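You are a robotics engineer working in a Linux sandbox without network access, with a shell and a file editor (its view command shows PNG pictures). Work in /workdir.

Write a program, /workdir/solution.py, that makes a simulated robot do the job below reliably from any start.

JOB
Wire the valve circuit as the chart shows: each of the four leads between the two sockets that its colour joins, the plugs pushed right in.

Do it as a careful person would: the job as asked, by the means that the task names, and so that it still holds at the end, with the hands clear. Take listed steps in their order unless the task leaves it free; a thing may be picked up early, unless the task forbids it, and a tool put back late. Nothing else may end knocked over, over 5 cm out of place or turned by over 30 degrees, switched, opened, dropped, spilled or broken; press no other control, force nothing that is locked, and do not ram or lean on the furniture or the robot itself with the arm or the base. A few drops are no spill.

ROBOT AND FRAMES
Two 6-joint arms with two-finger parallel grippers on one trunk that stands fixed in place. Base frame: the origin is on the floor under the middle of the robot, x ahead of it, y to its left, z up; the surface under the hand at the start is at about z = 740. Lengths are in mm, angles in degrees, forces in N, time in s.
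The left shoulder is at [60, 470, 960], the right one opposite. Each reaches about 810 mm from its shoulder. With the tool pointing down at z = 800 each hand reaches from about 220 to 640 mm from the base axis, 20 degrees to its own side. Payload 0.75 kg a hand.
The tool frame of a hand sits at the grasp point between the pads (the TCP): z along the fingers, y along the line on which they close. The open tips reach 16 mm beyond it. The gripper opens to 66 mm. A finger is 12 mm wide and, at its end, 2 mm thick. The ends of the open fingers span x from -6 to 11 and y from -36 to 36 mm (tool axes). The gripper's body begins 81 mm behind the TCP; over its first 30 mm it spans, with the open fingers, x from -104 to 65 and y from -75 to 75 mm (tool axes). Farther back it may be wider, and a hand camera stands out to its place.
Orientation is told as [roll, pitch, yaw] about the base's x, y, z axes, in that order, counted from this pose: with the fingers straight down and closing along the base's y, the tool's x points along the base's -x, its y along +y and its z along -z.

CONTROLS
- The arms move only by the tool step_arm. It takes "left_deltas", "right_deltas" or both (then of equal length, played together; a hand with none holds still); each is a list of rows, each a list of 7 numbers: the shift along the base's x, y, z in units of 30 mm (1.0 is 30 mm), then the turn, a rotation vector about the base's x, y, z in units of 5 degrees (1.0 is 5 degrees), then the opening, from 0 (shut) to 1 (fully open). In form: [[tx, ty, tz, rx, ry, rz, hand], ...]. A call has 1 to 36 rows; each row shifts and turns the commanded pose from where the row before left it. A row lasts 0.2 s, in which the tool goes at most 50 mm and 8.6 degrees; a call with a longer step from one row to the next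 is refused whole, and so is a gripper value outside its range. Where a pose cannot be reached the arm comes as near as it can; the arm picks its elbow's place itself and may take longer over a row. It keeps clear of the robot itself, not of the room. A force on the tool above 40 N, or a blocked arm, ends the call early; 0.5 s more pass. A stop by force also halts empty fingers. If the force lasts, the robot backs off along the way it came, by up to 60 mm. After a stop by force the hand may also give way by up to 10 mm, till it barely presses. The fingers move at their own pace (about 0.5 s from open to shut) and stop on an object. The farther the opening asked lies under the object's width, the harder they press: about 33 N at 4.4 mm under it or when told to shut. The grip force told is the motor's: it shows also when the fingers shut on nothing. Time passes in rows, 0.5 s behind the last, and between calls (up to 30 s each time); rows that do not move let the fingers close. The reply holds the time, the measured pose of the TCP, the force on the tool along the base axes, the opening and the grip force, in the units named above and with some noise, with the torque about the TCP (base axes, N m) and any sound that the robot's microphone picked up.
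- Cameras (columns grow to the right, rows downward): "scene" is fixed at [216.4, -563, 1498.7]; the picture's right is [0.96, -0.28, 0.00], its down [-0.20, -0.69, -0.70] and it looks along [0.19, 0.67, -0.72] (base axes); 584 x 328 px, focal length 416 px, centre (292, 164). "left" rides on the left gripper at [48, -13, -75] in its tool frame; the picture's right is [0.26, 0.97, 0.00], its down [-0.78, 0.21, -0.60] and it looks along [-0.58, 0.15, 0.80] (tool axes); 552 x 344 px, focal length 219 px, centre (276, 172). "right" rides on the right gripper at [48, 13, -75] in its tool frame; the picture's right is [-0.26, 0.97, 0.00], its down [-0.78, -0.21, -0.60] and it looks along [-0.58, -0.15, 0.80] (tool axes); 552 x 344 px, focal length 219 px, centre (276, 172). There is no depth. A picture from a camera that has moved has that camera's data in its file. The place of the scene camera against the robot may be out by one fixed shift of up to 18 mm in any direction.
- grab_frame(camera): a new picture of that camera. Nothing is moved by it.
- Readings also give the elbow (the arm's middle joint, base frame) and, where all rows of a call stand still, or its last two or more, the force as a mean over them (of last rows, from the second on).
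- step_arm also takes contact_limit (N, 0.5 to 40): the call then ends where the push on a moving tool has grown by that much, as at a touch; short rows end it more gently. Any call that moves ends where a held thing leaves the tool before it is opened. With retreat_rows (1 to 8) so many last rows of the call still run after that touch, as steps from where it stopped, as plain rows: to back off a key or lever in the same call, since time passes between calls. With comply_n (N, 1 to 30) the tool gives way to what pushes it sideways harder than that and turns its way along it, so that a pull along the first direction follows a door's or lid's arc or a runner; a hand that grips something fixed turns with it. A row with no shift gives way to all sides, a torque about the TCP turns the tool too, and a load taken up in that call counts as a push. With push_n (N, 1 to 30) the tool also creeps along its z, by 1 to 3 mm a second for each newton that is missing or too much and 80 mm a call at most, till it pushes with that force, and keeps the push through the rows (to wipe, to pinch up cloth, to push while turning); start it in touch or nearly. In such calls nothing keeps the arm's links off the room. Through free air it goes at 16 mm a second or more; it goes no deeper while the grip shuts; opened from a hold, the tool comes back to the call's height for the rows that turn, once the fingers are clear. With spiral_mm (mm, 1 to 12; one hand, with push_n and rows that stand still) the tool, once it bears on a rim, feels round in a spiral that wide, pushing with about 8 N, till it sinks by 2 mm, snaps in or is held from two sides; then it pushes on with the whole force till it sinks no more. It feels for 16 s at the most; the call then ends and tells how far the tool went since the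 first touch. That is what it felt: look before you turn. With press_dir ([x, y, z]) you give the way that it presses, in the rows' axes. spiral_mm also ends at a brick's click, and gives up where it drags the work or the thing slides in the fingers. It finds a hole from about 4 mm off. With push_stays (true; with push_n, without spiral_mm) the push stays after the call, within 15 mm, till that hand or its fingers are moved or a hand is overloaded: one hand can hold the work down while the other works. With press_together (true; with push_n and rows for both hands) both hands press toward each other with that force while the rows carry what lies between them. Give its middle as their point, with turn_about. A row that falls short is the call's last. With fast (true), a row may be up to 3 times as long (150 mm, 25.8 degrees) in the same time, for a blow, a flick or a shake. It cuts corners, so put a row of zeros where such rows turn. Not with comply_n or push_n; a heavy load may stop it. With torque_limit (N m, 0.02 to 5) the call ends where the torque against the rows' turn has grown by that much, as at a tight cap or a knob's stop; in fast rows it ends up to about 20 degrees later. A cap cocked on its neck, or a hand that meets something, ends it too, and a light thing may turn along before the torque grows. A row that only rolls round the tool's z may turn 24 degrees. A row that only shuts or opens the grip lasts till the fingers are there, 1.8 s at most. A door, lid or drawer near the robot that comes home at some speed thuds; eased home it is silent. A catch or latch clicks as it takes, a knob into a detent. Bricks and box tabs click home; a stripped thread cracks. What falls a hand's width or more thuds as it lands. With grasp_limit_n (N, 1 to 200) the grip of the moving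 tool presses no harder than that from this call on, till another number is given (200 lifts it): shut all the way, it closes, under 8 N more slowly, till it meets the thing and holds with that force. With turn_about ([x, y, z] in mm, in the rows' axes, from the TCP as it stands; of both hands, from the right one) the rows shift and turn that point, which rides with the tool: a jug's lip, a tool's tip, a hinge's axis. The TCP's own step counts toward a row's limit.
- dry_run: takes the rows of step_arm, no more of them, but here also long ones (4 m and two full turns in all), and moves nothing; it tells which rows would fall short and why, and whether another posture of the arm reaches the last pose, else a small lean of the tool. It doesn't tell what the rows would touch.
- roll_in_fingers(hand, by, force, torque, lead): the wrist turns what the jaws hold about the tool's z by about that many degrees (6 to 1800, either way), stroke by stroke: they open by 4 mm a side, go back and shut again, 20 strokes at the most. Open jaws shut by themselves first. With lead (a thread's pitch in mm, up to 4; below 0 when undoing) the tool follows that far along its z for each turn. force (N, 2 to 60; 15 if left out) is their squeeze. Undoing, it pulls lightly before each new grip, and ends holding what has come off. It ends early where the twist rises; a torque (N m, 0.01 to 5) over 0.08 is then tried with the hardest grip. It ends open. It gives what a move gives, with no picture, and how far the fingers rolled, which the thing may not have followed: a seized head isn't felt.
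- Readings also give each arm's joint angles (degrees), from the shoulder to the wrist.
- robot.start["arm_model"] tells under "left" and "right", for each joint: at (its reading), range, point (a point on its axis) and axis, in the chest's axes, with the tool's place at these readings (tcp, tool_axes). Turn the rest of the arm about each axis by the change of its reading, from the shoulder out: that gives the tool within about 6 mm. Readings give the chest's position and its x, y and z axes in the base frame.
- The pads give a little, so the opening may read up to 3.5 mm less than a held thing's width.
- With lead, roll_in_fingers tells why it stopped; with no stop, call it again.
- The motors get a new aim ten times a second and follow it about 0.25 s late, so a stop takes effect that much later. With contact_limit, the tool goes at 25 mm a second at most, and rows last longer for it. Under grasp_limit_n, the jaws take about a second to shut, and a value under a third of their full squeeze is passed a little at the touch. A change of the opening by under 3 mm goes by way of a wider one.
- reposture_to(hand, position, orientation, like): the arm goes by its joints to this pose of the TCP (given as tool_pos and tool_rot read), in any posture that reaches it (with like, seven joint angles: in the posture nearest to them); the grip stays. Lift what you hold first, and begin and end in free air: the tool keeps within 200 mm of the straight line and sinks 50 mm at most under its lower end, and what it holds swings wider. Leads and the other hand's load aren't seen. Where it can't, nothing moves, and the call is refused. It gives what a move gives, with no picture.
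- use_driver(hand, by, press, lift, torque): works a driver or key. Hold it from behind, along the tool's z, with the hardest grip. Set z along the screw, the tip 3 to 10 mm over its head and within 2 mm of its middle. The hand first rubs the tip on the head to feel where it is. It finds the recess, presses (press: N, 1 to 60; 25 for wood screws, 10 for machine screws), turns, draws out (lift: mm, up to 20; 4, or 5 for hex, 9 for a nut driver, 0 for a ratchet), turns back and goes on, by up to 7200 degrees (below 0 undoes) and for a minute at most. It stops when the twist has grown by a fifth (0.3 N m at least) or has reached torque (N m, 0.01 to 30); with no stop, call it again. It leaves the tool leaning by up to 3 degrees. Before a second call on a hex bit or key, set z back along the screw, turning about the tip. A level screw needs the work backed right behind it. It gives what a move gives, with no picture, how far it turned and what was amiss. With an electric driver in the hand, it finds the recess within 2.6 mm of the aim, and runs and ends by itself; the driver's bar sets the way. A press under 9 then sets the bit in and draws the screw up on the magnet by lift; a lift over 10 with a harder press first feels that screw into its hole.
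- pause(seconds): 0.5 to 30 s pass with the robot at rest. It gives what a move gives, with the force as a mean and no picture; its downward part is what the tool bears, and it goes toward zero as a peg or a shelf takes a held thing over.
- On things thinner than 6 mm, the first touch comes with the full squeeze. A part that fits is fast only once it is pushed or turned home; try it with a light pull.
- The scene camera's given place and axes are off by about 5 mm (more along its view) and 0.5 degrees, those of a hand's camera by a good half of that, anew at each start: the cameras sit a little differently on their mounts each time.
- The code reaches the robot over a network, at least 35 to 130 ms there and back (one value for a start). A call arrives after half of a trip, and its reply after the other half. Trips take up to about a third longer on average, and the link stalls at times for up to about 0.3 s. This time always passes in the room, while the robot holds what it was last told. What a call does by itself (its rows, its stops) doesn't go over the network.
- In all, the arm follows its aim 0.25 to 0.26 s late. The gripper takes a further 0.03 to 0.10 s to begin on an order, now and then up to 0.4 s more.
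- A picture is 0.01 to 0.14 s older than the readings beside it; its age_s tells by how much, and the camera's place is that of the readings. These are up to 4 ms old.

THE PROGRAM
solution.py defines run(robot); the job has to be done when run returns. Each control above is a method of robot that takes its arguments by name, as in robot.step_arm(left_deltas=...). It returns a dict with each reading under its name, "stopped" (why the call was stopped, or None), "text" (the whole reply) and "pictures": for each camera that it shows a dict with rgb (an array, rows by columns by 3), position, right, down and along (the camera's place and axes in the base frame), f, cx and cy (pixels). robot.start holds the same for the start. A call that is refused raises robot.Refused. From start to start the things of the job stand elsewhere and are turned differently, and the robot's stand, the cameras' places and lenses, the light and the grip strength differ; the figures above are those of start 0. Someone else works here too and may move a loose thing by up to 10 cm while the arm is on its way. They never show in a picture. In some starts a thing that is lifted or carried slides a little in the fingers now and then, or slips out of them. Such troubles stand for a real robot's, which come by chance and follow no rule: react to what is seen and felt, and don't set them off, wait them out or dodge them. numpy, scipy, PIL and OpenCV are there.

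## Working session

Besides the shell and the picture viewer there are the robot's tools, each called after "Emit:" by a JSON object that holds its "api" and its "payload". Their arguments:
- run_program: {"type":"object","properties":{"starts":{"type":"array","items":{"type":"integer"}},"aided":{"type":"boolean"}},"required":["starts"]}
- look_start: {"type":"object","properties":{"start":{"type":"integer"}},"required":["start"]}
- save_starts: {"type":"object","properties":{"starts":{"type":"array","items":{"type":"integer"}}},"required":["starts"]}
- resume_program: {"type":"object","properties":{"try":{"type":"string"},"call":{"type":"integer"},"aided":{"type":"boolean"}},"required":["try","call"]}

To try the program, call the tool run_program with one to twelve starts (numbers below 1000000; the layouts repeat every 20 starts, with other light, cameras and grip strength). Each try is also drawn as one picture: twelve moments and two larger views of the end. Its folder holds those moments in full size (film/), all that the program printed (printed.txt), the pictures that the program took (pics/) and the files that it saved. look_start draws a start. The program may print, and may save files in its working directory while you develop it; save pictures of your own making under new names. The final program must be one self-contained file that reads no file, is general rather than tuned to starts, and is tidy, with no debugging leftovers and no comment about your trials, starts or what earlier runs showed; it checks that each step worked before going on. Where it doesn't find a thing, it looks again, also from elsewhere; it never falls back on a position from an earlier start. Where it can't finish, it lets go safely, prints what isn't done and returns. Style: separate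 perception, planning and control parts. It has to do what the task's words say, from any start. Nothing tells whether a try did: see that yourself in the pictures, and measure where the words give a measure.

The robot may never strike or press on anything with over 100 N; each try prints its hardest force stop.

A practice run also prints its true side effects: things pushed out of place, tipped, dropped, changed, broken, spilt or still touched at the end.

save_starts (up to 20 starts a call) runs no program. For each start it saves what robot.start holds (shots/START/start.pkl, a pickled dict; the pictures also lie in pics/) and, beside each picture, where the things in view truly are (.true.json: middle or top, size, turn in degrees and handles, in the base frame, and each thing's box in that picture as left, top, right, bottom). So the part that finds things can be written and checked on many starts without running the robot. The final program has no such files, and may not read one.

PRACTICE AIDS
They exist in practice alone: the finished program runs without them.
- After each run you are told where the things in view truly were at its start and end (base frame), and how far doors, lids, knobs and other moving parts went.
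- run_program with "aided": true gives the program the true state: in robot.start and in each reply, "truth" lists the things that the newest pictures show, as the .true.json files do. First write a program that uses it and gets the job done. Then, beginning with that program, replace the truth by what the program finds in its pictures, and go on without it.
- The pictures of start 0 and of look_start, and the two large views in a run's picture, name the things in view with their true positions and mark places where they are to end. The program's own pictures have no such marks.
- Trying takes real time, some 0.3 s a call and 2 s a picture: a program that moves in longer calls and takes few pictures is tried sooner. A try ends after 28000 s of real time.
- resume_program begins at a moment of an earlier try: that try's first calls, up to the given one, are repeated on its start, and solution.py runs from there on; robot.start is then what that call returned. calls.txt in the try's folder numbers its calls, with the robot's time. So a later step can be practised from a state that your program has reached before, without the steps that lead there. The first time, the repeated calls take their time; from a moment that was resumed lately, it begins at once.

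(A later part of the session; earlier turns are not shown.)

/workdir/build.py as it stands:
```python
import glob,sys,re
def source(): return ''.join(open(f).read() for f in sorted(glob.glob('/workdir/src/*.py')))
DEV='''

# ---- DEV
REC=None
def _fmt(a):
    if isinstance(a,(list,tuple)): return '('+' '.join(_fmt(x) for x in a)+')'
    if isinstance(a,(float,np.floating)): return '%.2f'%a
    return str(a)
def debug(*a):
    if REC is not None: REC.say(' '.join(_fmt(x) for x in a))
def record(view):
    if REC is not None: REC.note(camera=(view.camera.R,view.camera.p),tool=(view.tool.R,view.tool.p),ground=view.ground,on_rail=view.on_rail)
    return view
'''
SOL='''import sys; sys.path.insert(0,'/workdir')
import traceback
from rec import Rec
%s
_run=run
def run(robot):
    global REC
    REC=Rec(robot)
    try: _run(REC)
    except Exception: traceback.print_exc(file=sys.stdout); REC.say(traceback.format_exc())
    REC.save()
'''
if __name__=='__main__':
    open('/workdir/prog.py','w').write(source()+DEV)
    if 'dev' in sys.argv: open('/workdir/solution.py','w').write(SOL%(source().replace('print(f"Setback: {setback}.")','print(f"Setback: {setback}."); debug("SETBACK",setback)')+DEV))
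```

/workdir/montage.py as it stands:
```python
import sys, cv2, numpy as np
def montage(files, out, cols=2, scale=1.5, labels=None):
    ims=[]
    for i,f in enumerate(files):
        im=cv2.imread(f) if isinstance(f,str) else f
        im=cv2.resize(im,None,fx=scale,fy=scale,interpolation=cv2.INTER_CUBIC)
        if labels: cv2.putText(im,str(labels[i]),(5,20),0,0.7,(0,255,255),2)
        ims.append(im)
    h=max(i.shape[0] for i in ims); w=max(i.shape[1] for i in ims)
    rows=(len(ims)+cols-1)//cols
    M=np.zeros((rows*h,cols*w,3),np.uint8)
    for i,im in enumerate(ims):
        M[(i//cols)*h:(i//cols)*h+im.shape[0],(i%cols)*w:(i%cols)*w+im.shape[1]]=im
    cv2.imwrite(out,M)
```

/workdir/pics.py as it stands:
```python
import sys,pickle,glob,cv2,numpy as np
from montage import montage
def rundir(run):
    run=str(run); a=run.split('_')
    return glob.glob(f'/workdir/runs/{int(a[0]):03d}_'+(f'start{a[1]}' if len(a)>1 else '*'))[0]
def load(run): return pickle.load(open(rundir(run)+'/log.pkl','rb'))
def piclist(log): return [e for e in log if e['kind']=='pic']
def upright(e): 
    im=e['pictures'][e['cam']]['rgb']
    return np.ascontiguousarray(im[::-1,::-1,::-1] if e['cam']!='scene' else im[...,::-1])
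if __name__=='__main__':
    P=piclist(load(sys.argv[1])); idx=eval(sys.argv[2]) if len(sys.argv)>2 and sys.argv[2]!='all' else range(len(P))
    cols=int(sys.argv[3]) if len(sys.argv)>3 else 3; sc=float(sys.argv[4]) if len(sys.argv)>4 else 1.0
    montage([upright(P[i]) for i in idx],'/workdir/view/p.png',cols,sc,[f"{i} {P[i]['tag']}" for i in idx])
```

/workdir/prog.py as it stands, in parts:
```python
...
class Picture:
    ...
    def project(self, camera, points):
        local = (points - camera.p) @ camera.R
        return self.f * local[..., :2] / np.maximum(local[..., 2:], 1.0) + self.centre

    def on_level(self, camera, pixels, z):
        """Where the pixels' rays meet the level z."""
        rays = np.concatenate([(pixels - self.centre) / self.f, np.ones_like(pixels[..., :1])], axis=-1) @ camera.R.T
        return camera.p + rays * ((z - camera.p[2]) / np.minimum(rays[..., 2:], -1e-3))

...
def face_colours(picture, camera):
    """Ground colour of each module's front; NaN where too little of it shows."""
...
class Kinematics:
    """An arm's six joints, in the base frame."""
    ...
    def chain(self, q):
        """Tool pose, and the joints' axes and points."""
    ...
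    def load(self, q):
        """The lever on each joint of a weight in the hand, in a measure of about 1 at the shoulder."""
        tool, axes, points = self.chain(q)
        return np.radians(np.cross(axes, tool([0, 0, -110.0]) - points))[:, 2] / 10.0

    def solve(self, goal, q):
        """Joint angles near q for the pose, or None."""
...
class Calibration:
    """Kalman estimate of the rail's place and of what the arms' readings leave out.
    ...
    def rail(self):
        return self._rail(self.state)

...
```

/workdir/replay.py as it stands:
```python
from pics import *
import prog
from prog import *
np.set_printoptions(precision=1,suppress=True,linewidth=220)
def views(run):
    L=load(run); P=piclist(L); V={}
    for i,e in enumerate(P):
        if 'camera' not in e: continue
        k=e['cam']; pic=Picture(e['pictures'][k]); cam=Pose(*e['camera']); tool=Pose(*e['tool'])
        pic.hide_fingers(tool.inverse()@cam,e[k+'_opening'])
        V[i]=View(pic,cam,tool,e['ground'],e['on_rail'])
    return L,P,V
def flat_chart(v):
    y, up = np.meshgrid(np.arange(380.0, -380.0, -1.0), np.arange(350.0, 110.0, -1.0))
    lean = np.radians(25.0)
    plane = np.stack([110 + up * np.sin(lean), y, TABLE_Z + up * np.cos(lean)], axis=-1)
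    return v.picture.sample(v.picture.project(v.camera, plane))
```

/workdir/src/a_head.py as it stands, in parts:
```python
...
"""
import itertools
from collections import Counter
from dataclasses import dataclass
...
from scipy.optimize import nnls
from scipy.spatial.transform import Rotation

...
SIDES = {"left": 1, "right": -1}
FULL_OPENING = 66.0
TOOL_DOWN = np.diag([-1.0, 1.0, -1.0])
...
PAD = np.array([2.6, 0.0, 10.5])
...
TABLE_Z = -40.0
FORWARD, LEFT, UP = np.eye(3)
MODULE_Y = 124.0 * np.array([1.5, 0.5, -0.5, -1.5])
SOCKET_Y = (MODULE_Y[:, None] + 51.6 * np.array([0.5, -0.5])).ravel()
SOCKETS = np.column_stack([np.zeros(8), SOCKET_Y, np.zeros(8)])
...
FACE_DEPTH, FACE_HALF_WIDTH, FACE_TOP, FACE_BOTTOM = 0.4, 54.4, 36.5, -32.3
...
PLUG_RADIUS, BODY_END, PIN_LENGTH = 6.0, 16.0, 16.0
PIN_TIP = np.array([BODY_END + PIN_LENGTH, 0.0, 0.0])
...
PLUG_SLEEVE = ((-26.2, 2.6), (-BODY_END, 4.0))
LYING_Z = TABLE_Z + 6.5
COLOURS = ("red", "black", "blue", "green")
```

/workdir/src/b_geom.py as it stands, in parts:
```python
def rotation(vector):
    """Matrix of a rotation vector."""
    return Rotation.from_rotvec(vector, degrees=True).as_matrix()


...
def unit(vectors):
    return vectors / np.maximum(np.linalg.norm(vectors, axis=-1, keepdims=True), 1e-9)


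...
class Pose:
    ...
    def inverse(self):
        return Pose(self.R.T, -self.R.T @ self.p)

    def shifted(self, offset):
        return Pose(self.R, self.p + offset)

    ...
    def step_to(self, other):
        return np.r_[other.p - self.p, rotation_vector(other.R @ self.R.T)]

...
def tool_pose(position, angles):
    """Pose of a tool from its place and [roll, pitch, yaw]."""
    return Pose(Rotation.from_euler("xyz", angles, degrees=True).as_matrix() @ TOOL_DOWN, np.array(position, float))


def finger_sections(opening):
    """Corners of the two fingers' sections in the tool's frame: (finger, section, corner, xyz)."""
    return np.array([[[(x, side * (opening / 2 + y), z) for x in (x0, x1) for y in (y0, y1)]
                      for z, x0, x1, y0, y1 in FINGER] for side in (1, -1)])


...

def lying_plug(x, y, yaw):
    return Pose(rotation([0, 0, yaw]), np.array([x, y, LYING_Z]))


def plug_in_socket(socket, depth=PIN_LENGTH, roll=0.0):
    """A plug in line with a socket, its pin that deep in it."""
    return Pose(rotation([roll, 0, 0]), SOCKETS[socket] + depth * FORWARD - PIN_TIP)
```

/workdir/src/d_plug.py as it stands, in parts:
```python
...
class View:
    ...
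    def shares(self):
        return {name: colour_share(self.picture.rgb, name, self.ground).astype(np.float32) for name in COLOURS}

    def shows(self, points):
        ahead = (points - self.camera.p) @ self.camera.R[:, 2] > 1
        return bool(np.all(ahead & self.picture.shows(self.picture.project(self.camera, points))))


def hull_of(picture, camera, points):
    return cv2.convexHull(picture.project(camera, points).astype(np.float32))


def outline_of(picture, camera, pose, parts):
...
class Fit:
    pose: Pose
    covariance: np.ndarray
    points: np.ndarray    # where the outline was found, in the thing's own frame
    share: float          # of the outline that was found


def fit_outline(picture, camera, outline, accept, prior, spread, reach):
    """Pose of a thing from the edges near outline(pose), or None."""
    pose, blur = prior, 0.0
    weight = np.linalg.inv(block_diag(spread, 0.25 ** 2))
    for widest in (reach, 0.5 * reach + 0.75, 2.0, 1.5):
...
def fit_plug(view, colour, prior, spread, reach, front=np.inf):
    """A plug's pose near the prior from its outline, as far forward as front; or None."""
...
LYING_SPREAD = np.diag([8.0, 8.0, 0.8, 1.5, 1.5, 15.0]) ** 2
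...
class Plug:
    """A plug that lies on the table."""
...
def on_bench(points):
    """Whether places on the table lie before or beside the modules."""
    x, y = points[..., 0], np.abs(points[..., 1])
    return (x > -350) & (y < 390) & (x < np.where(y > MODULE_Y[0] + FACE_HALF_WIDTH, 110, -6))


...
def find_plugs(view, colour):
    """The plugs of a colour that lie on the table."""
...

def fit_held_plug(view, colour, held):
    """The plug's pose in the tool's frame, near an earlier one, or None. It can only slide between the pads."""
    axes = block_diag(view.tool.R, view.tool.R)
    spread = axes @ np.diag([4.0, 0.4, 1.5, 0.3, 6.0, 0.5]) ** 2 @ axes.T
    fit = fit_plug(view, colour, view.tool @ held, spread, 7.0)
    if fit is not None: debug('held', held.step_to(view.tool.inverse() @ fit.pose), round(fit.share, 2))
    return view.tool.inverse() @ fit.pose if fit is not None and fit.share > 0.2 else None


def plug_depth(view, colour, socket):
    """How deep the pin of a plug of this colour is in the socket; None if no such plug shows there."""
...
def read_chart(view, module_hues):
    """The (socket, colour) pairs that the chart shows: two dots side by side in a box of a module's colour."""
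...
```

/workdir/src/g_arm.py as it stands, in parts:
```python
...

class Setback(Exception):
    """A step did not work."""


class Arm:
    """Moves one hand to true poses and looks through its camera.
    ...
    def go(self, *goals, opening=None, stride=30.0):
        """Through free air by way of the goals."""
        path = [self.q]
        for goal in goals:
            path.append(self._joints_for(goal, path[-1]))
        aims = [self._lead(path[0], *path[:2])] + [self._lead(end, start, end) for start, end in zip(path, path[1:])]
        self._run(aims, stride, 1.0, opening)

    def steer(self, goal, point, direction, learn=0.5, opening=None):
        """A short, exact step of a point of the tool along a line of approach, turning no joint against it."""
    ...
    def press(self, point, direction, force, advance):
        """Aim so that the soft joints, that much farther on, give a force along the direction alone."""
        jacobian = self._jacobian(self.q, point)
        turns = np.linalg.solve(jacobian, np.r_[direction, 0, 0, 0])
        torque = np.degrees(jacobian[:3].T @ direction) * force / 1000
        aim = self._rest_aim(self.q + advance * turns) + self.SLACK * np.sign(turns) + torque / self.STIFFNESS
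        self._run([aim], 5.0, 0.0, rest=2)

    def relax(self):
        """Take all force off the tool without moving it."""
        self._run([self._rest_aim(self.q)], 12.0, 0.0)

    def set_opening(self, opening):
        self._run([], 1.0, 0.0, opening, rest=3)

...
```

View /workdir/view/p.png

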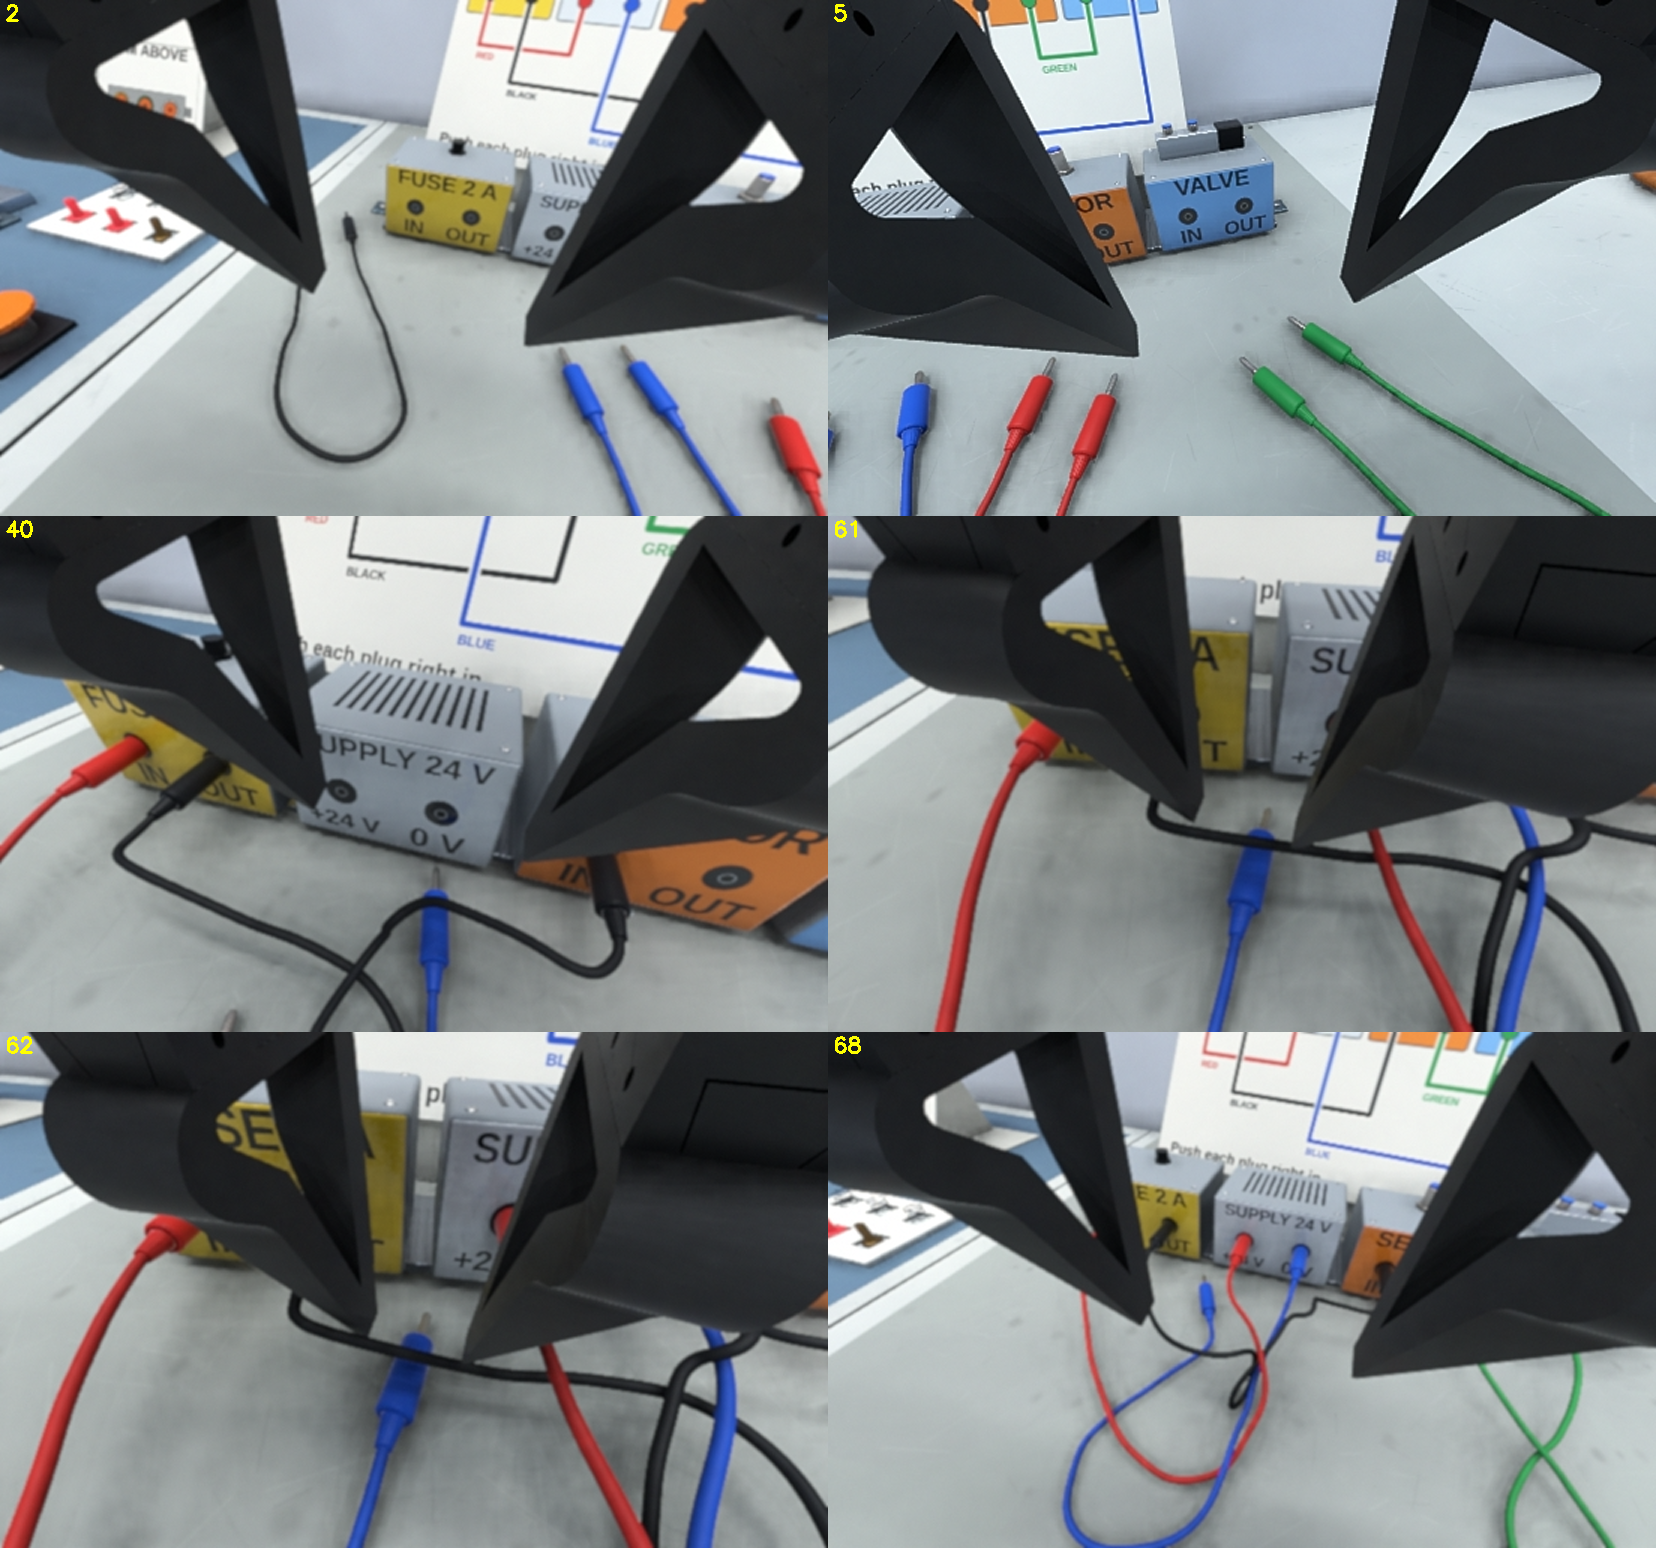

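```bash
cd /workdir && sed -n '/STEP blue \[-102/,/depth 3 blue None/p' runs/016_start4/debug.txt | grep -v -E "look|seen" | cut -c1-140; python3 pics.py 16_4 "[32,33,34,35,36,45]" 3 1.0; sed -i 's/elif .\] press. in l:/elif "] press" in l and cur:/' t_seat.py; python3 t_seat.py 15 16 | tail -45
```

```text
[119 p29 t158] STEP blue [-102.3   27.5] 4 Grasp(side='left', pitch=-20.0, roll=0.0, turn=0.0) 3 0.70 None
[124 p31 t164] down 13 [ 1.9 -0.4 14.9 -0.2 -0.2 -0. ]
[125 p31 t165] down -4 [ 1.8 -1.   0.8 -0.4 -0.3 -0.1]
[126 p32 t165] tips 0.84 None
[127 p32 t171] shut 12.50
[130 p33 t175] held [ 1.5 -0.8 -0.5  0.   0.4  0.2] 0.43
[130 p33 t175] SLID
[132 p34 t176] held [ 1.2 -0.8  1.1 -0.   9.3 -0.1] 0.44
[132 p34 t176] SLID
[133 p34 t178] steer -14 [-19.1  -5.4   0.7]
[134 p34 t180] steer -8 [-9.2 -2.5  0.7]
[135 p34 t181] steer -4 [-5.7 -2.3  0.2]
[136 p34 t182] steer -3 [-4.1 -1.3 -1. ]
[137 p34 t183] steer -2 [-3.3 -1.4 -0.2]
[138 p34 t184] touch [-0.2 -1.   0.5]
[139 p34 t185] press 6 [ 0.6 -1.7  0.7]
[139 p34 t185] MISS
[143 p35 t189] held [-0.1 -0.8  0.5 -0.   0.1 -0.1] 0.35
[144 p35 t190] steer -14 [-13.2  -0.6  -0.1]
[145 p35 t192] steer -8 [-9.3 -0.9 -0.6]
[146 p35 t193] steer -4 [-6.1 -1.8 -0.6]
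[147 p35 t194] steer -3 [-4.5 -2.  -0.1]
[148 p35 t195] steer -2 [-3.4 -1.1  0.1]
[149 p35 t196] touch [ 0.4 -1.4 -0.3]
[150 p35 t197] press 6 [ 1.5 -2.1 -0.4]
[151 p35 t199] press 10 [ 3.4 -2.2  1.1]
[152 p35 t201] press 13 [ 5.7 -4.  -0.7]
[153 p35 t202] press 16 [ 6.8 -4.9 -3. ]
[154 p35 t204] press 19 [ 8.4 -5.  -5.7]
[155 p35 t205] press 22 [10.5 -4.9 -8.4]
[159 p36 t211] depth 3 blue None
015_start0 gre r -12.0 slid 0 miss 0 applied up -0.0 residual up 0.1 y 0.0 true up 1.1 y -1.0 depth 17.0
015_start0 gre r -12.0 slid 0 miss 0 applied up -0.0 residual up -0.7 y 0.5 true up -0.1 y -0.2 depth 17.2
015_start0 red l -12.0 slid 0 miss 0 applied up -0.0 residual up -0.4 y -0.3 true up -1.1 y -0.3 depth 17.1
015_start0 blu r -28.0 slid 0 miss 0 applied up -0.0 residual up 0.4 y 0.5 true up -0.5 y 0.1 depth 17.9
015_start0 blu l -20.0 slid 0 miss 0 applied up -0.0 residual up 0.3 y -0.5 true up -0.1 y -0.7 depth 17.8
015_start0 bla l -20.0 slid 1 miss 0 applied up -2.5 residual up 0.1 y -0.2 true up 2.4 y 0.3 depth 17.1
015_start0 bla l -12.0 slid 2 miss 2 applied up -4.6 residual up 0.0 y -0.0 true up 1.4 y -1.1 depth 17.4
015_start0 red l -28.0 slid 0 miss 0 applied up -0.0 residual up -0.1 y -0.5 true up -0.1 y -0.5 depth 17.0
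016_start1 bla l -12.0 slid 0 miss 0 applied up -0.0 residual up 1.0 y 0.0 true up 0.5 y -0.4 depth 18.3
016_start1 gre r -12.0 slid 0 miss 0 applied up -0.0 residual up 0.4 y 0.7 true up -1.4 y 1.0 depth 17.1
016_start1 gre r -12.0 slid 0 miss 1 applied up -0.0 residual up 0.7 y 0.9 true up -1.4 y 1.7 depth 17.5
016_start1 blu r -20.0 slid 1 miss 0 applied up 3.6 residual up -0.4 y 1.1 true up -0.3 y 1.6 depth 17.7
016_start1 blu l -20.0 slid 0 miss 0 applied up -0.0 residual up 1.1 y -0.1 true up 2.0 y -0.1 depth 18.7
016_start1 red l -20.0 slid 0 miss 0 applied up -0.0 residual up 0.7 y -0.2 true up 1.3 y -0.5 depth 18.1
016_start1 bla l -20.0 slid 1 miss 0 applied up 1.9 residual up 0.2 y -0.4 true up 1.0 y 0.1 depth 17.0
016_start1 red l -20.0 slid 2 miss 0 applied up 7.6 residual up -0.0 y 0.0 true up 0.3 y -0.9 depth 16.2
016_start2 red l -20.0 slid 1 miss 0 applied up 0.9 residual up 0.8 y -0.3 true up -1.9 y -0.3 depth 16.8
016_start2 bla l -12.0 slid 0 miss 0 applied up -0.0 residual up 0.6 y -0.4 true up -1.6 y -0.3 depth 17.3
016_start2 bla l -20.0 slid 1 miss 0 applied up 1.7 residual up 0.3 y -0.6 true up -0.2 y 0.3 depth 16.7
016_start2 gre r -12.0 slid 1 miss 0 applied up 1.5 residual up -0.1 y 0.2 true up -0.3 y -0.7 depth 16.7
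016_start2 blu l -12.0 slid 1 miss 0 applied up 2.0 residual up 0.4 y -0.3 true up -0.5 y 0.1 depth 17.0
016_start2 red l -20.0 slid 0 miss 0 applied up -0.0 residual up 0.1 y -0.5 true up -0.3 y 0.5 depth 18.0
016_start2 gre r -20.0 slid 0 miss 0 applied up -0.0 residual up 0.6 y 0.2 true up 0.8 y -1.1 depth 16.7
016_start2 blu r -12.0 slid 1 miss 0 applied up 1.9 residual up 0.3 y 0.1 true up 0.2 y -0.6 depth 17.0
016_start3 gre r -12.0 slid 1 miss 0 applied up 3.1 residual up -0.0 y 0.7 true up -0.7 y 0.1 depth 17.1
016_start3 blu l -20.0 slid 1 miss 0 applied up 2.5 residual up 0.4 y -0.5 true up 0.4 y 0.6 depth 16.3
016_start3 bla l -12.0 slid 1 miss 0 applied up 3.0 residual up 0.4 y -0.1 true up -0.3 y 0.5 depth 16.8
016_start3 blu r -12.0 slid 0 miss 0 applied up -0.0 residual up -0.1 y 0.7 true up -1.6 y 0.8 depth 11.2
016_start3 gre r -12.0 slid 0 miss 0 applied up -0.0 residual up 0.5 y 1.1 true up 0.4 y 1.2 depth 16.3
016_start3 bla l -20.0 slid 1 miss 0 applied up 0.7 residual up -0.1 y -0.3 true up 0.3 y 1.0 depth 16.4
016_start3 red l -12.0 slid 0 miss 0 applied up -0.0 residual up 0.1 y -0.2 true up -0.7 y 0.5 depth 12.8
016_start3 red l -12.0 slid 1 miss 0 applied up 2.3 residual up -0.3 y -0.1 true up 0.4 y 0.7 depth 17.1
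016_start4 gre r -12.0 slid 1 miss 0 applied up 2.4 residual up -0.1 y 0.1 true up 0.1 y 0.5 depth 17.3
016_start4 red l -20.0 slid 0 miss 0 applied up -0.0 residual up 0.6 y -0.2 true up -0.5 y -0.4 depth 18.8
016_start4 bla l -12.0 slid 0 miss 0 applied up -0.0 residual up 0.1 y -0.4 true up -1.3 y -0.6 depth 17.1
016_start4 bla l -20.0 slid 1 miss 0 applied up 2.4 residual up 0.3 y -0.5 true up 0.6 y -0.6 depth 17.2
016_start4 blu l -20.0 slid 0 miss 1 applied up -0.0 residual up 1.0 y -0.5 true up 1.3 y -0.2 depth 18.9
016_start4 red l -20.0 slid 1 miss 0 applied up 0.0 residual up -1.0 y -0.4 true up 0.0 y -0.5 depth 17.5
016_start4 gre r -12.0 slid 0 miss 0 applied up -0.0 residual up -1.1 y 0.5 true up -0.2 y 1.0 depth 16.3
fit vs true up: corr 0.86 grasp err mean 0.77 sd 1.96 fit err mean -0.20 sd 1.03 [ 8.9 -0.9]
y corr 0.50 0.72 0.63
```

View /workdir/view/p.png

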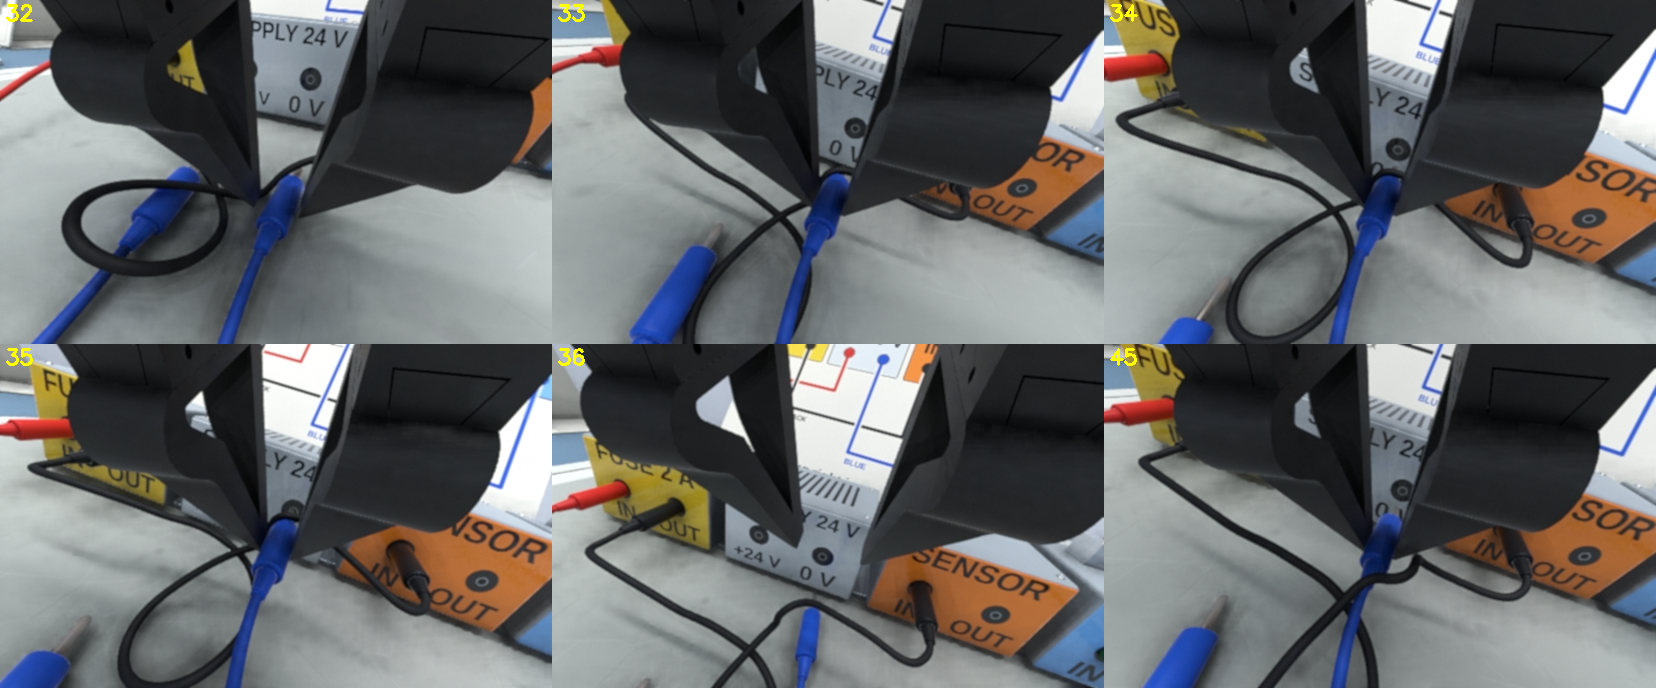

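```bash
cd /workdir && cp -r src src_v2 && cat > src/d_seen.py <<'E'


def trace_lead(view, plug):
    """Poses along a lying plug's lead, 5 mm apart from its sleeve on, as far as it shows. Their x points to the plug."""
    own = cv2.GaussianBlur(view.shares[plug.colour], (0, 0), 0.8)
    bends = np.arange(-15.0, 15.1, 1.5)
    place, heading = plug.pose(-22 * FORWARD), plug.pose.heading
    poses, unseen = [], 0
    while len(poses) < 24 and unseen < 4:
        poses.append(lying_plug(*place[:2], heading))
        angles = np.radians(heading + np.outer(bends, np.arange(0.5, 5)))
        arcs = place - 5 * np.cumsum(np.stack([np.cos(angles), np.sin(angles), 0 * angles], axis=-1), axis=1)
        arcs[..., 2] = LEAD_Z
        score = view.sample(arcs, own).mean(axis=1) - 0.004 * np.abs(bends)
        best = score.argmax()
        unseen = unseen + 1 if score[best] < 0.25 else 0
        place, heading = arcs[best, 0], heading + bends[best]
    return poses[:max(3, len(poses) - unseen)]


def is_crossed(view, plug):
    """Whether a lead shows across a lying plug."""
    def shows_along(first, last, y, colours):
        line = plug.pose(np.outer(np.arange(first, last), FORWARD) + y * LEFT)
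        return np.sum(np.max([view.sample(line, view.shares[name]) for name in colours], axis=0) > 0.55) >= 2

    foreign = [name for name in COLOURS if name != plug.colour]
    return shows_along(-20, 10, 0, foreign) or all(shows_along(-16, 33, y, COLOURS) for y in (-11, 11))


class Room:
    """How much bare table there is round each place, in a view from above, with one plug and its lead left out."""
    CORNER, CELL, SHAPE = np.array([-360.0, -420.0]), 2.0, (240, 420)

    def __init__(self, view, plug):
        self.lead = trace_lead(view, plug)
        places = self.CORNER + self.CELL * np.moveaxis(np.indices(self.SHAPE), 0, -1)
        points = np.dstack([places, np.full(self.SHAPE, LEAD_Z)])
        on_plug = self._near(view, points, plug.pose(np.outer(np.arange(-24, 33, 2), FORWARD)), 10.0)
        on_lead = self._near(view, points, np.array([pose.p for pose in self.lead]), 8.0)
        blocked = ~on_bench(points) | ~view.picture.shows(view.picture.project(view.camera, points))
        for name, share in view.shares.items():
            own = on_plug | on_lead if name == plug.colour else on_plug & (name == "black")
            blocked |= (view.sample(points, share) > 0.35) & ~own
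        self.room = self.CELL * ndimage.distance_transform_edt(~blocked)

    @staticmethod
    def _near(view, points, spine, radius):
        """Which points of the table lie near the spine, as the camera sees it."""
        spine = view.picture.on_level(view.camera, view.picture.project(view.camera, spine), LEAD_Z)
        return KDTree(spine).query(points, distance_upper_bound=radius)[0] < radius

    def __call__(self, points):
        cells = (points[..., :2] - self.CORNER) / self.CELL
        return ndimage.map_coordinates(self.room, np.moveaxis(cells, -1, 0), order=1)
E
python3 - <<'E'
import re
def sub(f,a,b):
    s=open(f).read(); assert s.count(a)==1,(f,a,s.count(a)); open(f,'w').write(s.replace(a,b))
sub('src/a_head.py','from scipy.spatial.transform import Rotation','from scipy.spatial import KDTree\nfrom scipy.spatial.transform import Rotation')
sub('src/a_head.py','LYING_Z = TABLE_Z + 6.5','LYING_Z, LEAD_Z = TABLE_Z + 6.5, TABLE_Z + 2.5    # of a plug and of its lead on the table')
sub('src/d_plug.py','''        return bool(np.all(ahead & self.picture.shows(self.picture.project(self.camera, points))))
''','''        return bool(np.all(ahead & self.picture.shows(self.picture.project(self.camera, points))))

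    def sample(self, points, image):
        """An image's values where the points show; 0 where they are hidden."""
        pixels = self.picture.project(self.camera, points)
        return self.picture.sample(pixels, image) * self.picture.shows(pixels)
''')
sub('src/b_geom.py','''def lying_plug(x, y, yaw):
    return Pose(rotation([0, 0, yaw]), np.array([x, y, LYING_Z]))
''','''def lying_plug(x, y, yaw):
    """A plug on the table; with arrays for x and y, many at once."""
    return Pose(rotation([0, 0, yaw]), np.stack(np.broadcast_arrays(x, y, LYING_Z), axis=-1))
''')
E
cat > src/f_plan.py <<'E'


class Bench:
    """What is known of the wiring, the plugs on the table and those in the sockets."""

    def __init__(self):
        self.hues = np.zeros((4, 3))    # of the modules' fronts
        self.votes = Counter()          # (socket, colour), as read from the chart
        self.lying = []
        self.taken = set()

    def note_chart(self, view):
        hues = unit(face_colours(view.picture, view.camera) / view.ground)
        self.hues = np.where(np.isnan(hues), self.hues, hues)
        self.votes.update(read_chart(view, self.hues))

    @property
    def wiring(self):
        """Each socket's colour; None until the chart has shown two sockets for every lead."""
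        wiring = {int(socket): colour for (socket, colour), _ in reversed(self.votes.most_common())}
        return wiring if Counter(wiring.values()) == Counter(2 * COLOURS) else None

    @property
    def all_found(self):
        return len(self.lying) + len(self.taken) == len(SOCKETS)

    def sockets(self, colour):
        """A lead's two sockets, from left to right."""
        return sorted(socket for socket, wanted in self.wiring.items() if wanted == colour)

    def open_sockets(self, colour):
        return [socket for socket in self.sockets(colour) if socket not in self.taken]

    def plugs(self, colour):
        """A lead's lying plugs, from left to right."""
        return sorted((plug for plug in self.lying if plug.colour == colour), key=lambda plug: -plug.y)

    def forget(self, plug):
        self.lying = [other for other in self.lying if other is not plug]

    def note_plugs(self, view):
        """Bring the list of lying plugs up to date; returns those that this view shows."""
        wanted = {colour: len(self.open_sockets(colour)) if self.wiring else 2 for colour in COLOURS}
        seen = [plug for colour in COLOURS if wanted[colour] for plug in find_plugs(view, colour)
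                if not self._in_socket(view, plug)]
        lying = []
        for colour in COLOURS:
            fresh = [plug for plug in seen if plug.colour == colour]
            missed = [old for old in self.plugs(colour) if all(old.distance(new) > 20 for new in fresh)]
            for old in missed:
                in_sight = view.shows(old.pose(np.outer([-35, -15, 0, 15, 25], FORWARD)))
                old.likeness *= 0.4 if in_sight else 0.97
            plugs = [plug for plug in fresh + missed if plug.likeness > 0.2]
            lying += sorted(plugs, key=lambda plug: -plug.likeness)[:wanted[colour]]
        self.lying = lying
        debug('seen', [(p.colour, p.pose.p[:2].round(), round(p.pose.heading), round(float(p.likeness), 2)) for p in seen])
        return seen

    def find_again(self, plug, view):
        """The plug as a new view shows it, if it still lies as it did; else None."""
        for new in self.note_plugs(view):
            if new.colour == plug.colour and new.distance(plug) < 13 and abs(plug.pose.step_to(new.pose)[5]) < 12:
                return new
        self.forget(plug)
        return None

    def _in_socket(self, view, plug):
        """Whether what looks like a lying plug is one in a socket, on the same line of sight."""
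        sight = unit(plug.pose.p - view.camera.p)
        return any(np.linalg.norm(np.cross(plug_in_socket(socket).p - view.camera.p, sight)) < 14
                   for socket in self.taken if self.wiring[socket] == plug.colour)


# ======================================================================================
# Planning
# ======================================================================================

GRASP_OPENING, LOOK_OPENING = 20.0, 30.0
WIDEST_SPAN = 320.0    # between the plugs of a lead, before the one drags the other


@dataclass
class Task:
    """Bring a plug to a socket; or else out of the way, to about the y aside and at least beyond the y edge."""
    plug: Plug
    socket: int = None
    edge: float = None
    aside: float = None


class Schedule:
    """Chooses the order of the leads and the next plug to move.

    A lead is never laid over plugs that are still to go in: these are first moved to one side of its span.
    """
    MARGIN = 36.0
    MOST_MOVES_ASIDE = 5    # for each lead

    def __init__(self, bench, middle):
        """middle is the y before the robot, where a plug has to change hands."""
        self.bench, self.middle = bench, middle
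        self.moves_aside = Counter()
        places = {colour: self._places(colour) for colour in COLOURS}
        self.order = self._best_order({colour: ys for colour, ys in places.items() if len(ys)})[1]
        self.order += [colour for colour in COLOURS if colour not in self.order]

    def _places(self, colour):
        return np.array([plug.y for plug in self.bench.plugs(colour)])

    def _clearing(self, colour, own, waiting):
        """The cheaper way to get plugs from the places waiting out of the span of a lead with its plugs at own.

        Returns the cost, the side, the span's edge on that side and the new places.
        """
        options = []
        for side, socket in zip((1, -1), self.bench.sockets(colour)):
            edge = SOCKET_Y[socket] + side * self.MARGIN
            inside = side * (waiting - edge) < 0
            moved = np.where(inside, edge + side * 20, waiting)
            carried_over = (own[:, None] - waiting) * (own[:, None] - moved) < 0
            swept = side * (own[:, None] - moved) > 40
            cost = np.sum(inside + np.abs(moved - waiting) / 300) + 3.0 * carried_over.sum() + 1.5 * swept.sum()
            options.append((cost, side, edge, moved))
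        return min(options, key=lambda option: option[0])

    def _best_order(self, places):
        """The cheapest order of the leads with their plugs at these places, with its cost."""
        options = []
        for colour, own in places.items():
            start, end = own - self.middle, SOCKET_Y[self.bench.sockets(colour)][:len(own)] - self.middle
            changes_hands = (start * end < 0) & (np.minimum(np.abs(start), np.abs(end)) > 60)
            cost = np.abs(end - start).sum() / 300 + changes_hands.sum() * (1 + len(COLOURS) - len(places))
            cleared = {other: self._clearing(colour, own, ys) for other, ys in places.items() if other != colour}
            more, order = self._best_order({other: clearing[3] for other, clearing in cleared.items()})
            options.append((cost + sum(clearing[0] for clearing in cleared.values()) + more, [colour] + order))
        return min(options, default=(0.0, []))

    def _in_the_way(self, colour, waiting):
        """The tasks that clear a lead's span, those of the last lead first."""
        moves = []
        for other in reversed(waiting):
            if self.moves_aside[other] < self.MOST_MOVES_ASIDE:
                _, side, edge, _ = self._clearing(colour, self._places(colour), self._places(other))
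                moves += [(plug, side, edge) for plug in self.bench.plugs(other)[::side] if side * (plug.y - edge) < 0]
        return [Task(plug, edge=edge, aside=edge + side * (15 + 38 * sum(later[1] == side for later in moves[k + 1:])))
                for k, (plug, side, edge) in enumerate(moves)]

    def _trouble(self, task):
        """Cost of twisting or stretching the lead, or of burying its other plug."""
        plug, y = task.plug, SOCKET_Y[task.socket]
        mates = [other for other in self.bench.plugs(plug.colour) if other is not plug]
        if not mates:
            return abs(plug.y - y) / 300
        mate, mate_socket = mates[0], sum(self.bench.sockets(plug.colour)) - task.socket
        twisted = (plug.y - mate.y) * (y - SOCKET_Y[mate_socket]) < 0
        passes = (plug.y - mate.y) * (y - mate.y) < 0
        ends = np.array([plug.y, y]) - self.middle
        halts = ends.prod() < 0 and np.abs(ends).min() > 60
        stretch = max(0.0, abs((self.middle if halts else y) - mate.y) - WIDEST_SPAN) / 40
        return 2.0 * twisted + 1.5 * passes + stretch + burial(task.socket, mate.pose)

    def next_task(self):
        """What to do with which plug, or None if none is known to lie on the table."""
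        colours = [colour for colour in self.order if self.bench.plugs(colour)]
        if not colours:
            return None
        colour, *waiting = colours
        clearing = self._in_the_way(colour, waiting)
        tasks = [Task(plug, socket) for plug in self.bench.plugs(colour) for socket in self.bench.open_sockets(colour)]
        return clearing[0] if clearing else min(tasks, key=self._trouble)


def burial(socket, plug):
    """How much a plug in the socket, and the lead that hangs from it, would hinder taking a lying plug."""
    x, y, _ = np.moveaxis(plug.p - SOCKETS[socket], -1, 0)
    return np.maximum(0.0, 1 - np.abs(y) / 45) * np.interp(x, [-220, -110, -70], [4.0, 6.0, 12.0])


@dataclass
class Grasp:
    """How a hand takes a lying plug. A negative pitch leans it back; turn 180 takes the plug the other way round."""
    side: str
    pitch: float
    roll: float = 0.0
    turn: float = 0.0

    def tool(self, plug):
        """The tool's pose with the pads beside the plug's middle and the fingertips on the table."""
        lean = rotation([0, 0, plug.heading + self.turn]) @ rotation([self.roll, 0, 0]) @ rotation([0, self.pitch, 0])
        tool = Pose(lean @ TOOL_DOWN, plug.p - lean @ TOOL_DOWN @ PAD)
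        return tool.shifted(tool.R[:, 2] * -tip_height(tool, GRASP_OPENING) / tool.R[2, 2])

    @cached_property
    def held(self):
        """The plug's pose in the tool's frame."""
        plug = lying_plug(0.0, 0.0, 0.0)
        return between_pads(self.tool(plug), plug)


@dataclass
class Step:
    """Take a plug and put it into a socket, or else lay it down on a spot."""
    cost: float
    plug: Plug
    grasp: Grasp
    socket: int = None
    spot: Pose = None


def tip_height(tool, opening):
    return tool(finger_sections(opening)[:, 0].reshape(-1, 3))[:, 2].min() - TABLE_Z


def between_pads(tool, plug):
    """The plug's pose in the tool's frame once the pads have centred and aligned it."""
    held = tool.inverse() @ plug
    axis = unit(held.R[:, 0] * [1, 0, 1])
    across = LEFT * -np.sign(axis[0])
    return Pose(np.column_stack([axis, across, np.cross(axis, across)]), held.p * [1, 0, 1])


def hand_points(opening):
    """Points on the fingers and on the gripper's body, in the tool's frame."""
    sections = finger_sections(opening)
    fingers = [sections[:, :-1] + share * np.diff(sections, axis=1) for share in np.arange(0, 1, 0.125)]
    body = itertools.product(np.linspace(-104, 65, 9), np.linspace(-75, 75, 7), [-81.0])
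    return np.vstack([np.reshape(fingers, (-1, 3)), list(body)])


class Planner:
    """Chooses the hand for a task, how it leans, and where it lays a plug down."""
    PITCHES = {-12.0: 0.0, -20.0: 0.3, -4.0: 0.5, -28.0: 1.2}    # with their costs
    DEAREST_DIRECT = 4.5
    # Boxes round the modules, their fittings and the chart: least and greatest corner.
    FIXED = [[[0, -243, TABLE_Z], [90, 243, FACE_TOP]], [[14, -243, 0], [90, 243, 62]],
             [[150, -330, 0], [330, 330, 270]]]
    # The bare table that a lying plug needs round these places on its axis.
    FOOTPRINT = np.array([(-40, 5), (-30, 6), (-20, 10), (-10, 18), (0, 20), (10, 18), (21, 10), (32, 8)], float).T

    def __init__(self, calibration, bench):
        self.calibration, self.bench = calibration, bench

    def clearance(self, points):
        plugs = [[SOCKETS[socket] - [44, 6, 6], SOCKETS[socket] + [0, 6, 6]] for socket in self.bench.taken]
        least, greatest = np.array(self.FIXED + plugs).transpose(1, 0, 2)[:, :, None]
        return np.linalg.norm(np.maximum(np.maximum(least - points, points - greatest), 0), axis=2).min()

    def strain(self, side, tool):
        """Cost of stretching the arm to a pose; infinite where it is too short."""
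        arm = self.calibration.kinematics[side]
        spare = arm.length - np.linalg.norm(self.calibration.rail(tool(arm.wrist)) - arm.shoulder, axis=-1)
        return np.where(spare > 16.0, (np.maximum(0.0, 75.0 - spare) / 40.0) ** 2, np.inf)

    def allows(self, side, tool, opening):
        """Whether the arm and the things on the table allow a pose."""
        if np.isinf(self.strain(side, tool)) or self.clearance(tool(hand_points(opening))) < 2.0:
            return False
        arm = self.calibration.kinematics[side]
        q = arm.solve(self.calibration.rail @ tool, arm.zero)
        return q is not None and all(q > arm.limits[:, 0] + 9) and all(q < arm.limits[:, 1] - [9, 3, 9, 9, 9, 9])

    def _cheapest(self, side, options, opening):
        """Of (cost, tool pose, choice), the cheapest allowed as (cost, choice)."""
        options = [(cost + self.strain(side, tool), tool, choice) for cost, tool, choice in options]
        for cost, tool, choice in sorted(options, key=lambda option: option[0]):
            if self.allows(side, tool, opening):
                return cost, choice
        return np.inf, None

    def grasps(self, plug, turn=0.0):
        """The best grasp for each hand and pitch that work, as (cost, grasp), the cheapest first."""
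        found = []
        for side, (pitch, cost) in itertools.product(SIDES, self.PITCHES.items()):
            grasps = [Grasp(side, pitch, roll, turn) for roll in (0.0, 10.0, -10.0)]
            options = [(cost + abs(grasp.roll) / 12, grasp.tool(plug), grasp) for grasp in grasps]
            found.append(self._cheapest(side, options, GRASP_OPENING))
        return sorted((option for option in found if option[1]), key=lambda option: option[0])

    def roll_for(self, side, held, socket):
        """How far to lean the hand sideways at a socket, with the cost."""
        return self._cheapest(side, [((roll / 22) ** 2, plug_in_socket(socket, roll=roll) @ held.inverse(), roll)
                                     for roll in np.arange(-30.0, 31.0, 10.0)], LOOK_OPENING)

    def direct(self, plug, socket):
        """The cheapest step in which one hand takes a plug to a socket, or None."""
        steps = [Step(cost + self.roll_for(grasp.side, grasp.held, socket)[0], plug, grasp, socket)
                 for cost, grasp in self.grasps(plug.pose)]
        return min((step for step in steps if step.cost < self.DEAREST_DIRECT), key=lambda step: step.cost, default=None)

    def crowding(self, spots, plug, room):
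        """Cost of laying a plug on spots among the other plugs and the leads."""
        along, needed = self.FOOTPRINT
        bare = np.array([room(spots(x * FORWARD)) / radius for x, radius in zip(along, needed)]).min(axis=0)
        cost = np.interp(bare, [0.0, 0.6, 1.0, 1.8], [12.0, 5.0, 1.0, 0.0])
        cost = cost + sum(burial(socket, spots) for socket in self.bench.taken)
        mates = [other.pose for other in self.bench.plugs(plug.colour) if other is not plug]
        mates += [plug_in_socket(socket) for socket in self.bench.sockets(plug.colour) if socket in self.bench.taken]
        for mate in mates:
            span = np.linalg.norm(spots(-60 * FORWARD) - mate(-60 * FORWARD), axis=-1)
            cost = cost + np.maximum(0.0, span - WIDEST_SPAN) / 40
            cost = cost + 1.5 * ((spots.p[..., 1] - mate.p[1]) * (plug.y - mate.p[1]) < 0)
        return cost

    def _unsuited(self, spots, task):
        """Cost of spots for what a task wants of them."""
        x, y, _ = spots.p.T
        if task.socket is None:
            beyond = np.sign(task.aside - task.edge) * (y - task.edge)
            return np.where(beyond > 10, np.abs(y - task.aside) / 60 + np.abs(x + 90) / 150, np.inf)
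        onward = np.inf
        for side in SIDES:
            held = Grasp(side, -20.0).held
            onward = np.minimum(onward, self.roll_for(side, held, task.socket)[0] + self.strain(side, spots @ held.inverse()))
        others = [socket for socket in self.bench.open_sockets(task.plug.colour) if socket != task.socket]
        return onward + np.abs(x + 110) / 150 + sum(burial(socket, spots) for socket in others)

    def _spot_for(self, task, grasp, room):
        """Where to lay the plug down with this grasp, with the cost."""
        x, y = np.mgrid[-230:21:10.0, -370:371:8.0].reshape(2, -1)
        options = []
        for yaw in (-60, 60) if grasp.turn else (-25, 0, 25):
            spots = lying_plug(x, y, yaw)
            costs = (self.strain(grasp.side, spots @ grasp.held.inverse()) + self.crowding(spots, task.plug, room)
                     + self._unsuited(spots, task) + np.abs(y - task.plug.y) / 500 + abs(yaw) / 100)
            options += [(costs[k], lying_plug(x[k], y[k], yaw)) for k in np.argsort(costs)[:12] if np.isfinite(costs[k])]
        for cost, spot in sorted(options, key=lambda option: option[0]):
            if self.allows(grasp.side, spot @ grasp.held.inverse(), LOOK_OPENING) and (
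                    task.socket is None or self.direct(Plug(task.plug.colour, spot, 1.0), task.socket)):
                return cost, spot
        return np.inf, None

    def shift(self, task, room):
        """The step that lays a plug out of the way, or where a hand can take it to its socket; or None."""
        for turn in (0.0, 180.0):
            steps = [Step(cost + more, task.plug, grasp, spot=spot) for cost, grasp in self.grasps(task.plug.pose, turn)[:3]
                     for more, spot in [self._spot_for(task, grasp, room)] if spot]
            if steps:
                return min(steps, key=lambda step: step.cost)
        return None

    def pull(self, plug, room):
        """The step that draws a plug to a free place by its lead, which it grasps as if a plug lay there; or None."""
        steps = []
        for k, place in list(enumerate(room.lead))[2::3]:
            length = 22.0 + 5 * k
            bare = min(room(place(np.outer([-12, 0, 12], LEFT)))) / 8
            effort = np.interp(bare, [0.0, 1.0], [8.0, 0.0]) + length / 40
            for cost, grasp in (self.grasps(place) or self.grasps(place, 180.0))[:1]:
                for swing, distance in itertools.product(range(-60, 61, 20), range(60, 141, 20)):
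                    heading = place.heading + swing
                    end = lying_plug(*lying_plug(*place.p[:2], heading)(-distance * FORWARD)[:2], heading)
                    trailing = Pose(end.R, end(length * FORWARD)[None])
                    more = (self.strain(grasp.side, grasp.tool(end)) + self.crowding(trailing, plug, room)[0]
                            + abs(swing) / 80 + abs(end.heading) / 80 + distance / 150 + 20 * (end.p[0] < -300))
                    steps.append(Step(effort + cost + more, Plug(plug.colour, place, 1.0), grasp, spot=end))
        return next((step for step in sorted(steps, key=lambda step: step.cost)[:60]
                     if self.allows(step.grasp.side, step.grasp.tool(step.spot), LOOK_OPENING)), None)

    def way(self, start, goal, opening, held=None):
        """Poses that lead from start to goal above the plugs, the leads and the modules."""
        points = hand_points(opening)
        points = points if held is None else np.vstack([points, held(np.outer([-26, 0, 32], FORWARD))])
        for height in (45.0, 70.0, 100.0):
            first, last = (pose.shifted(UP * max(0.0, height - pose.p[2])) for pose in (start, goal))
            step = first.step_to(last)
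            if all(self.clearance(first.moved(step * share)(points)) > 10 for share in np.linspace(0, 1, 12)):
                break
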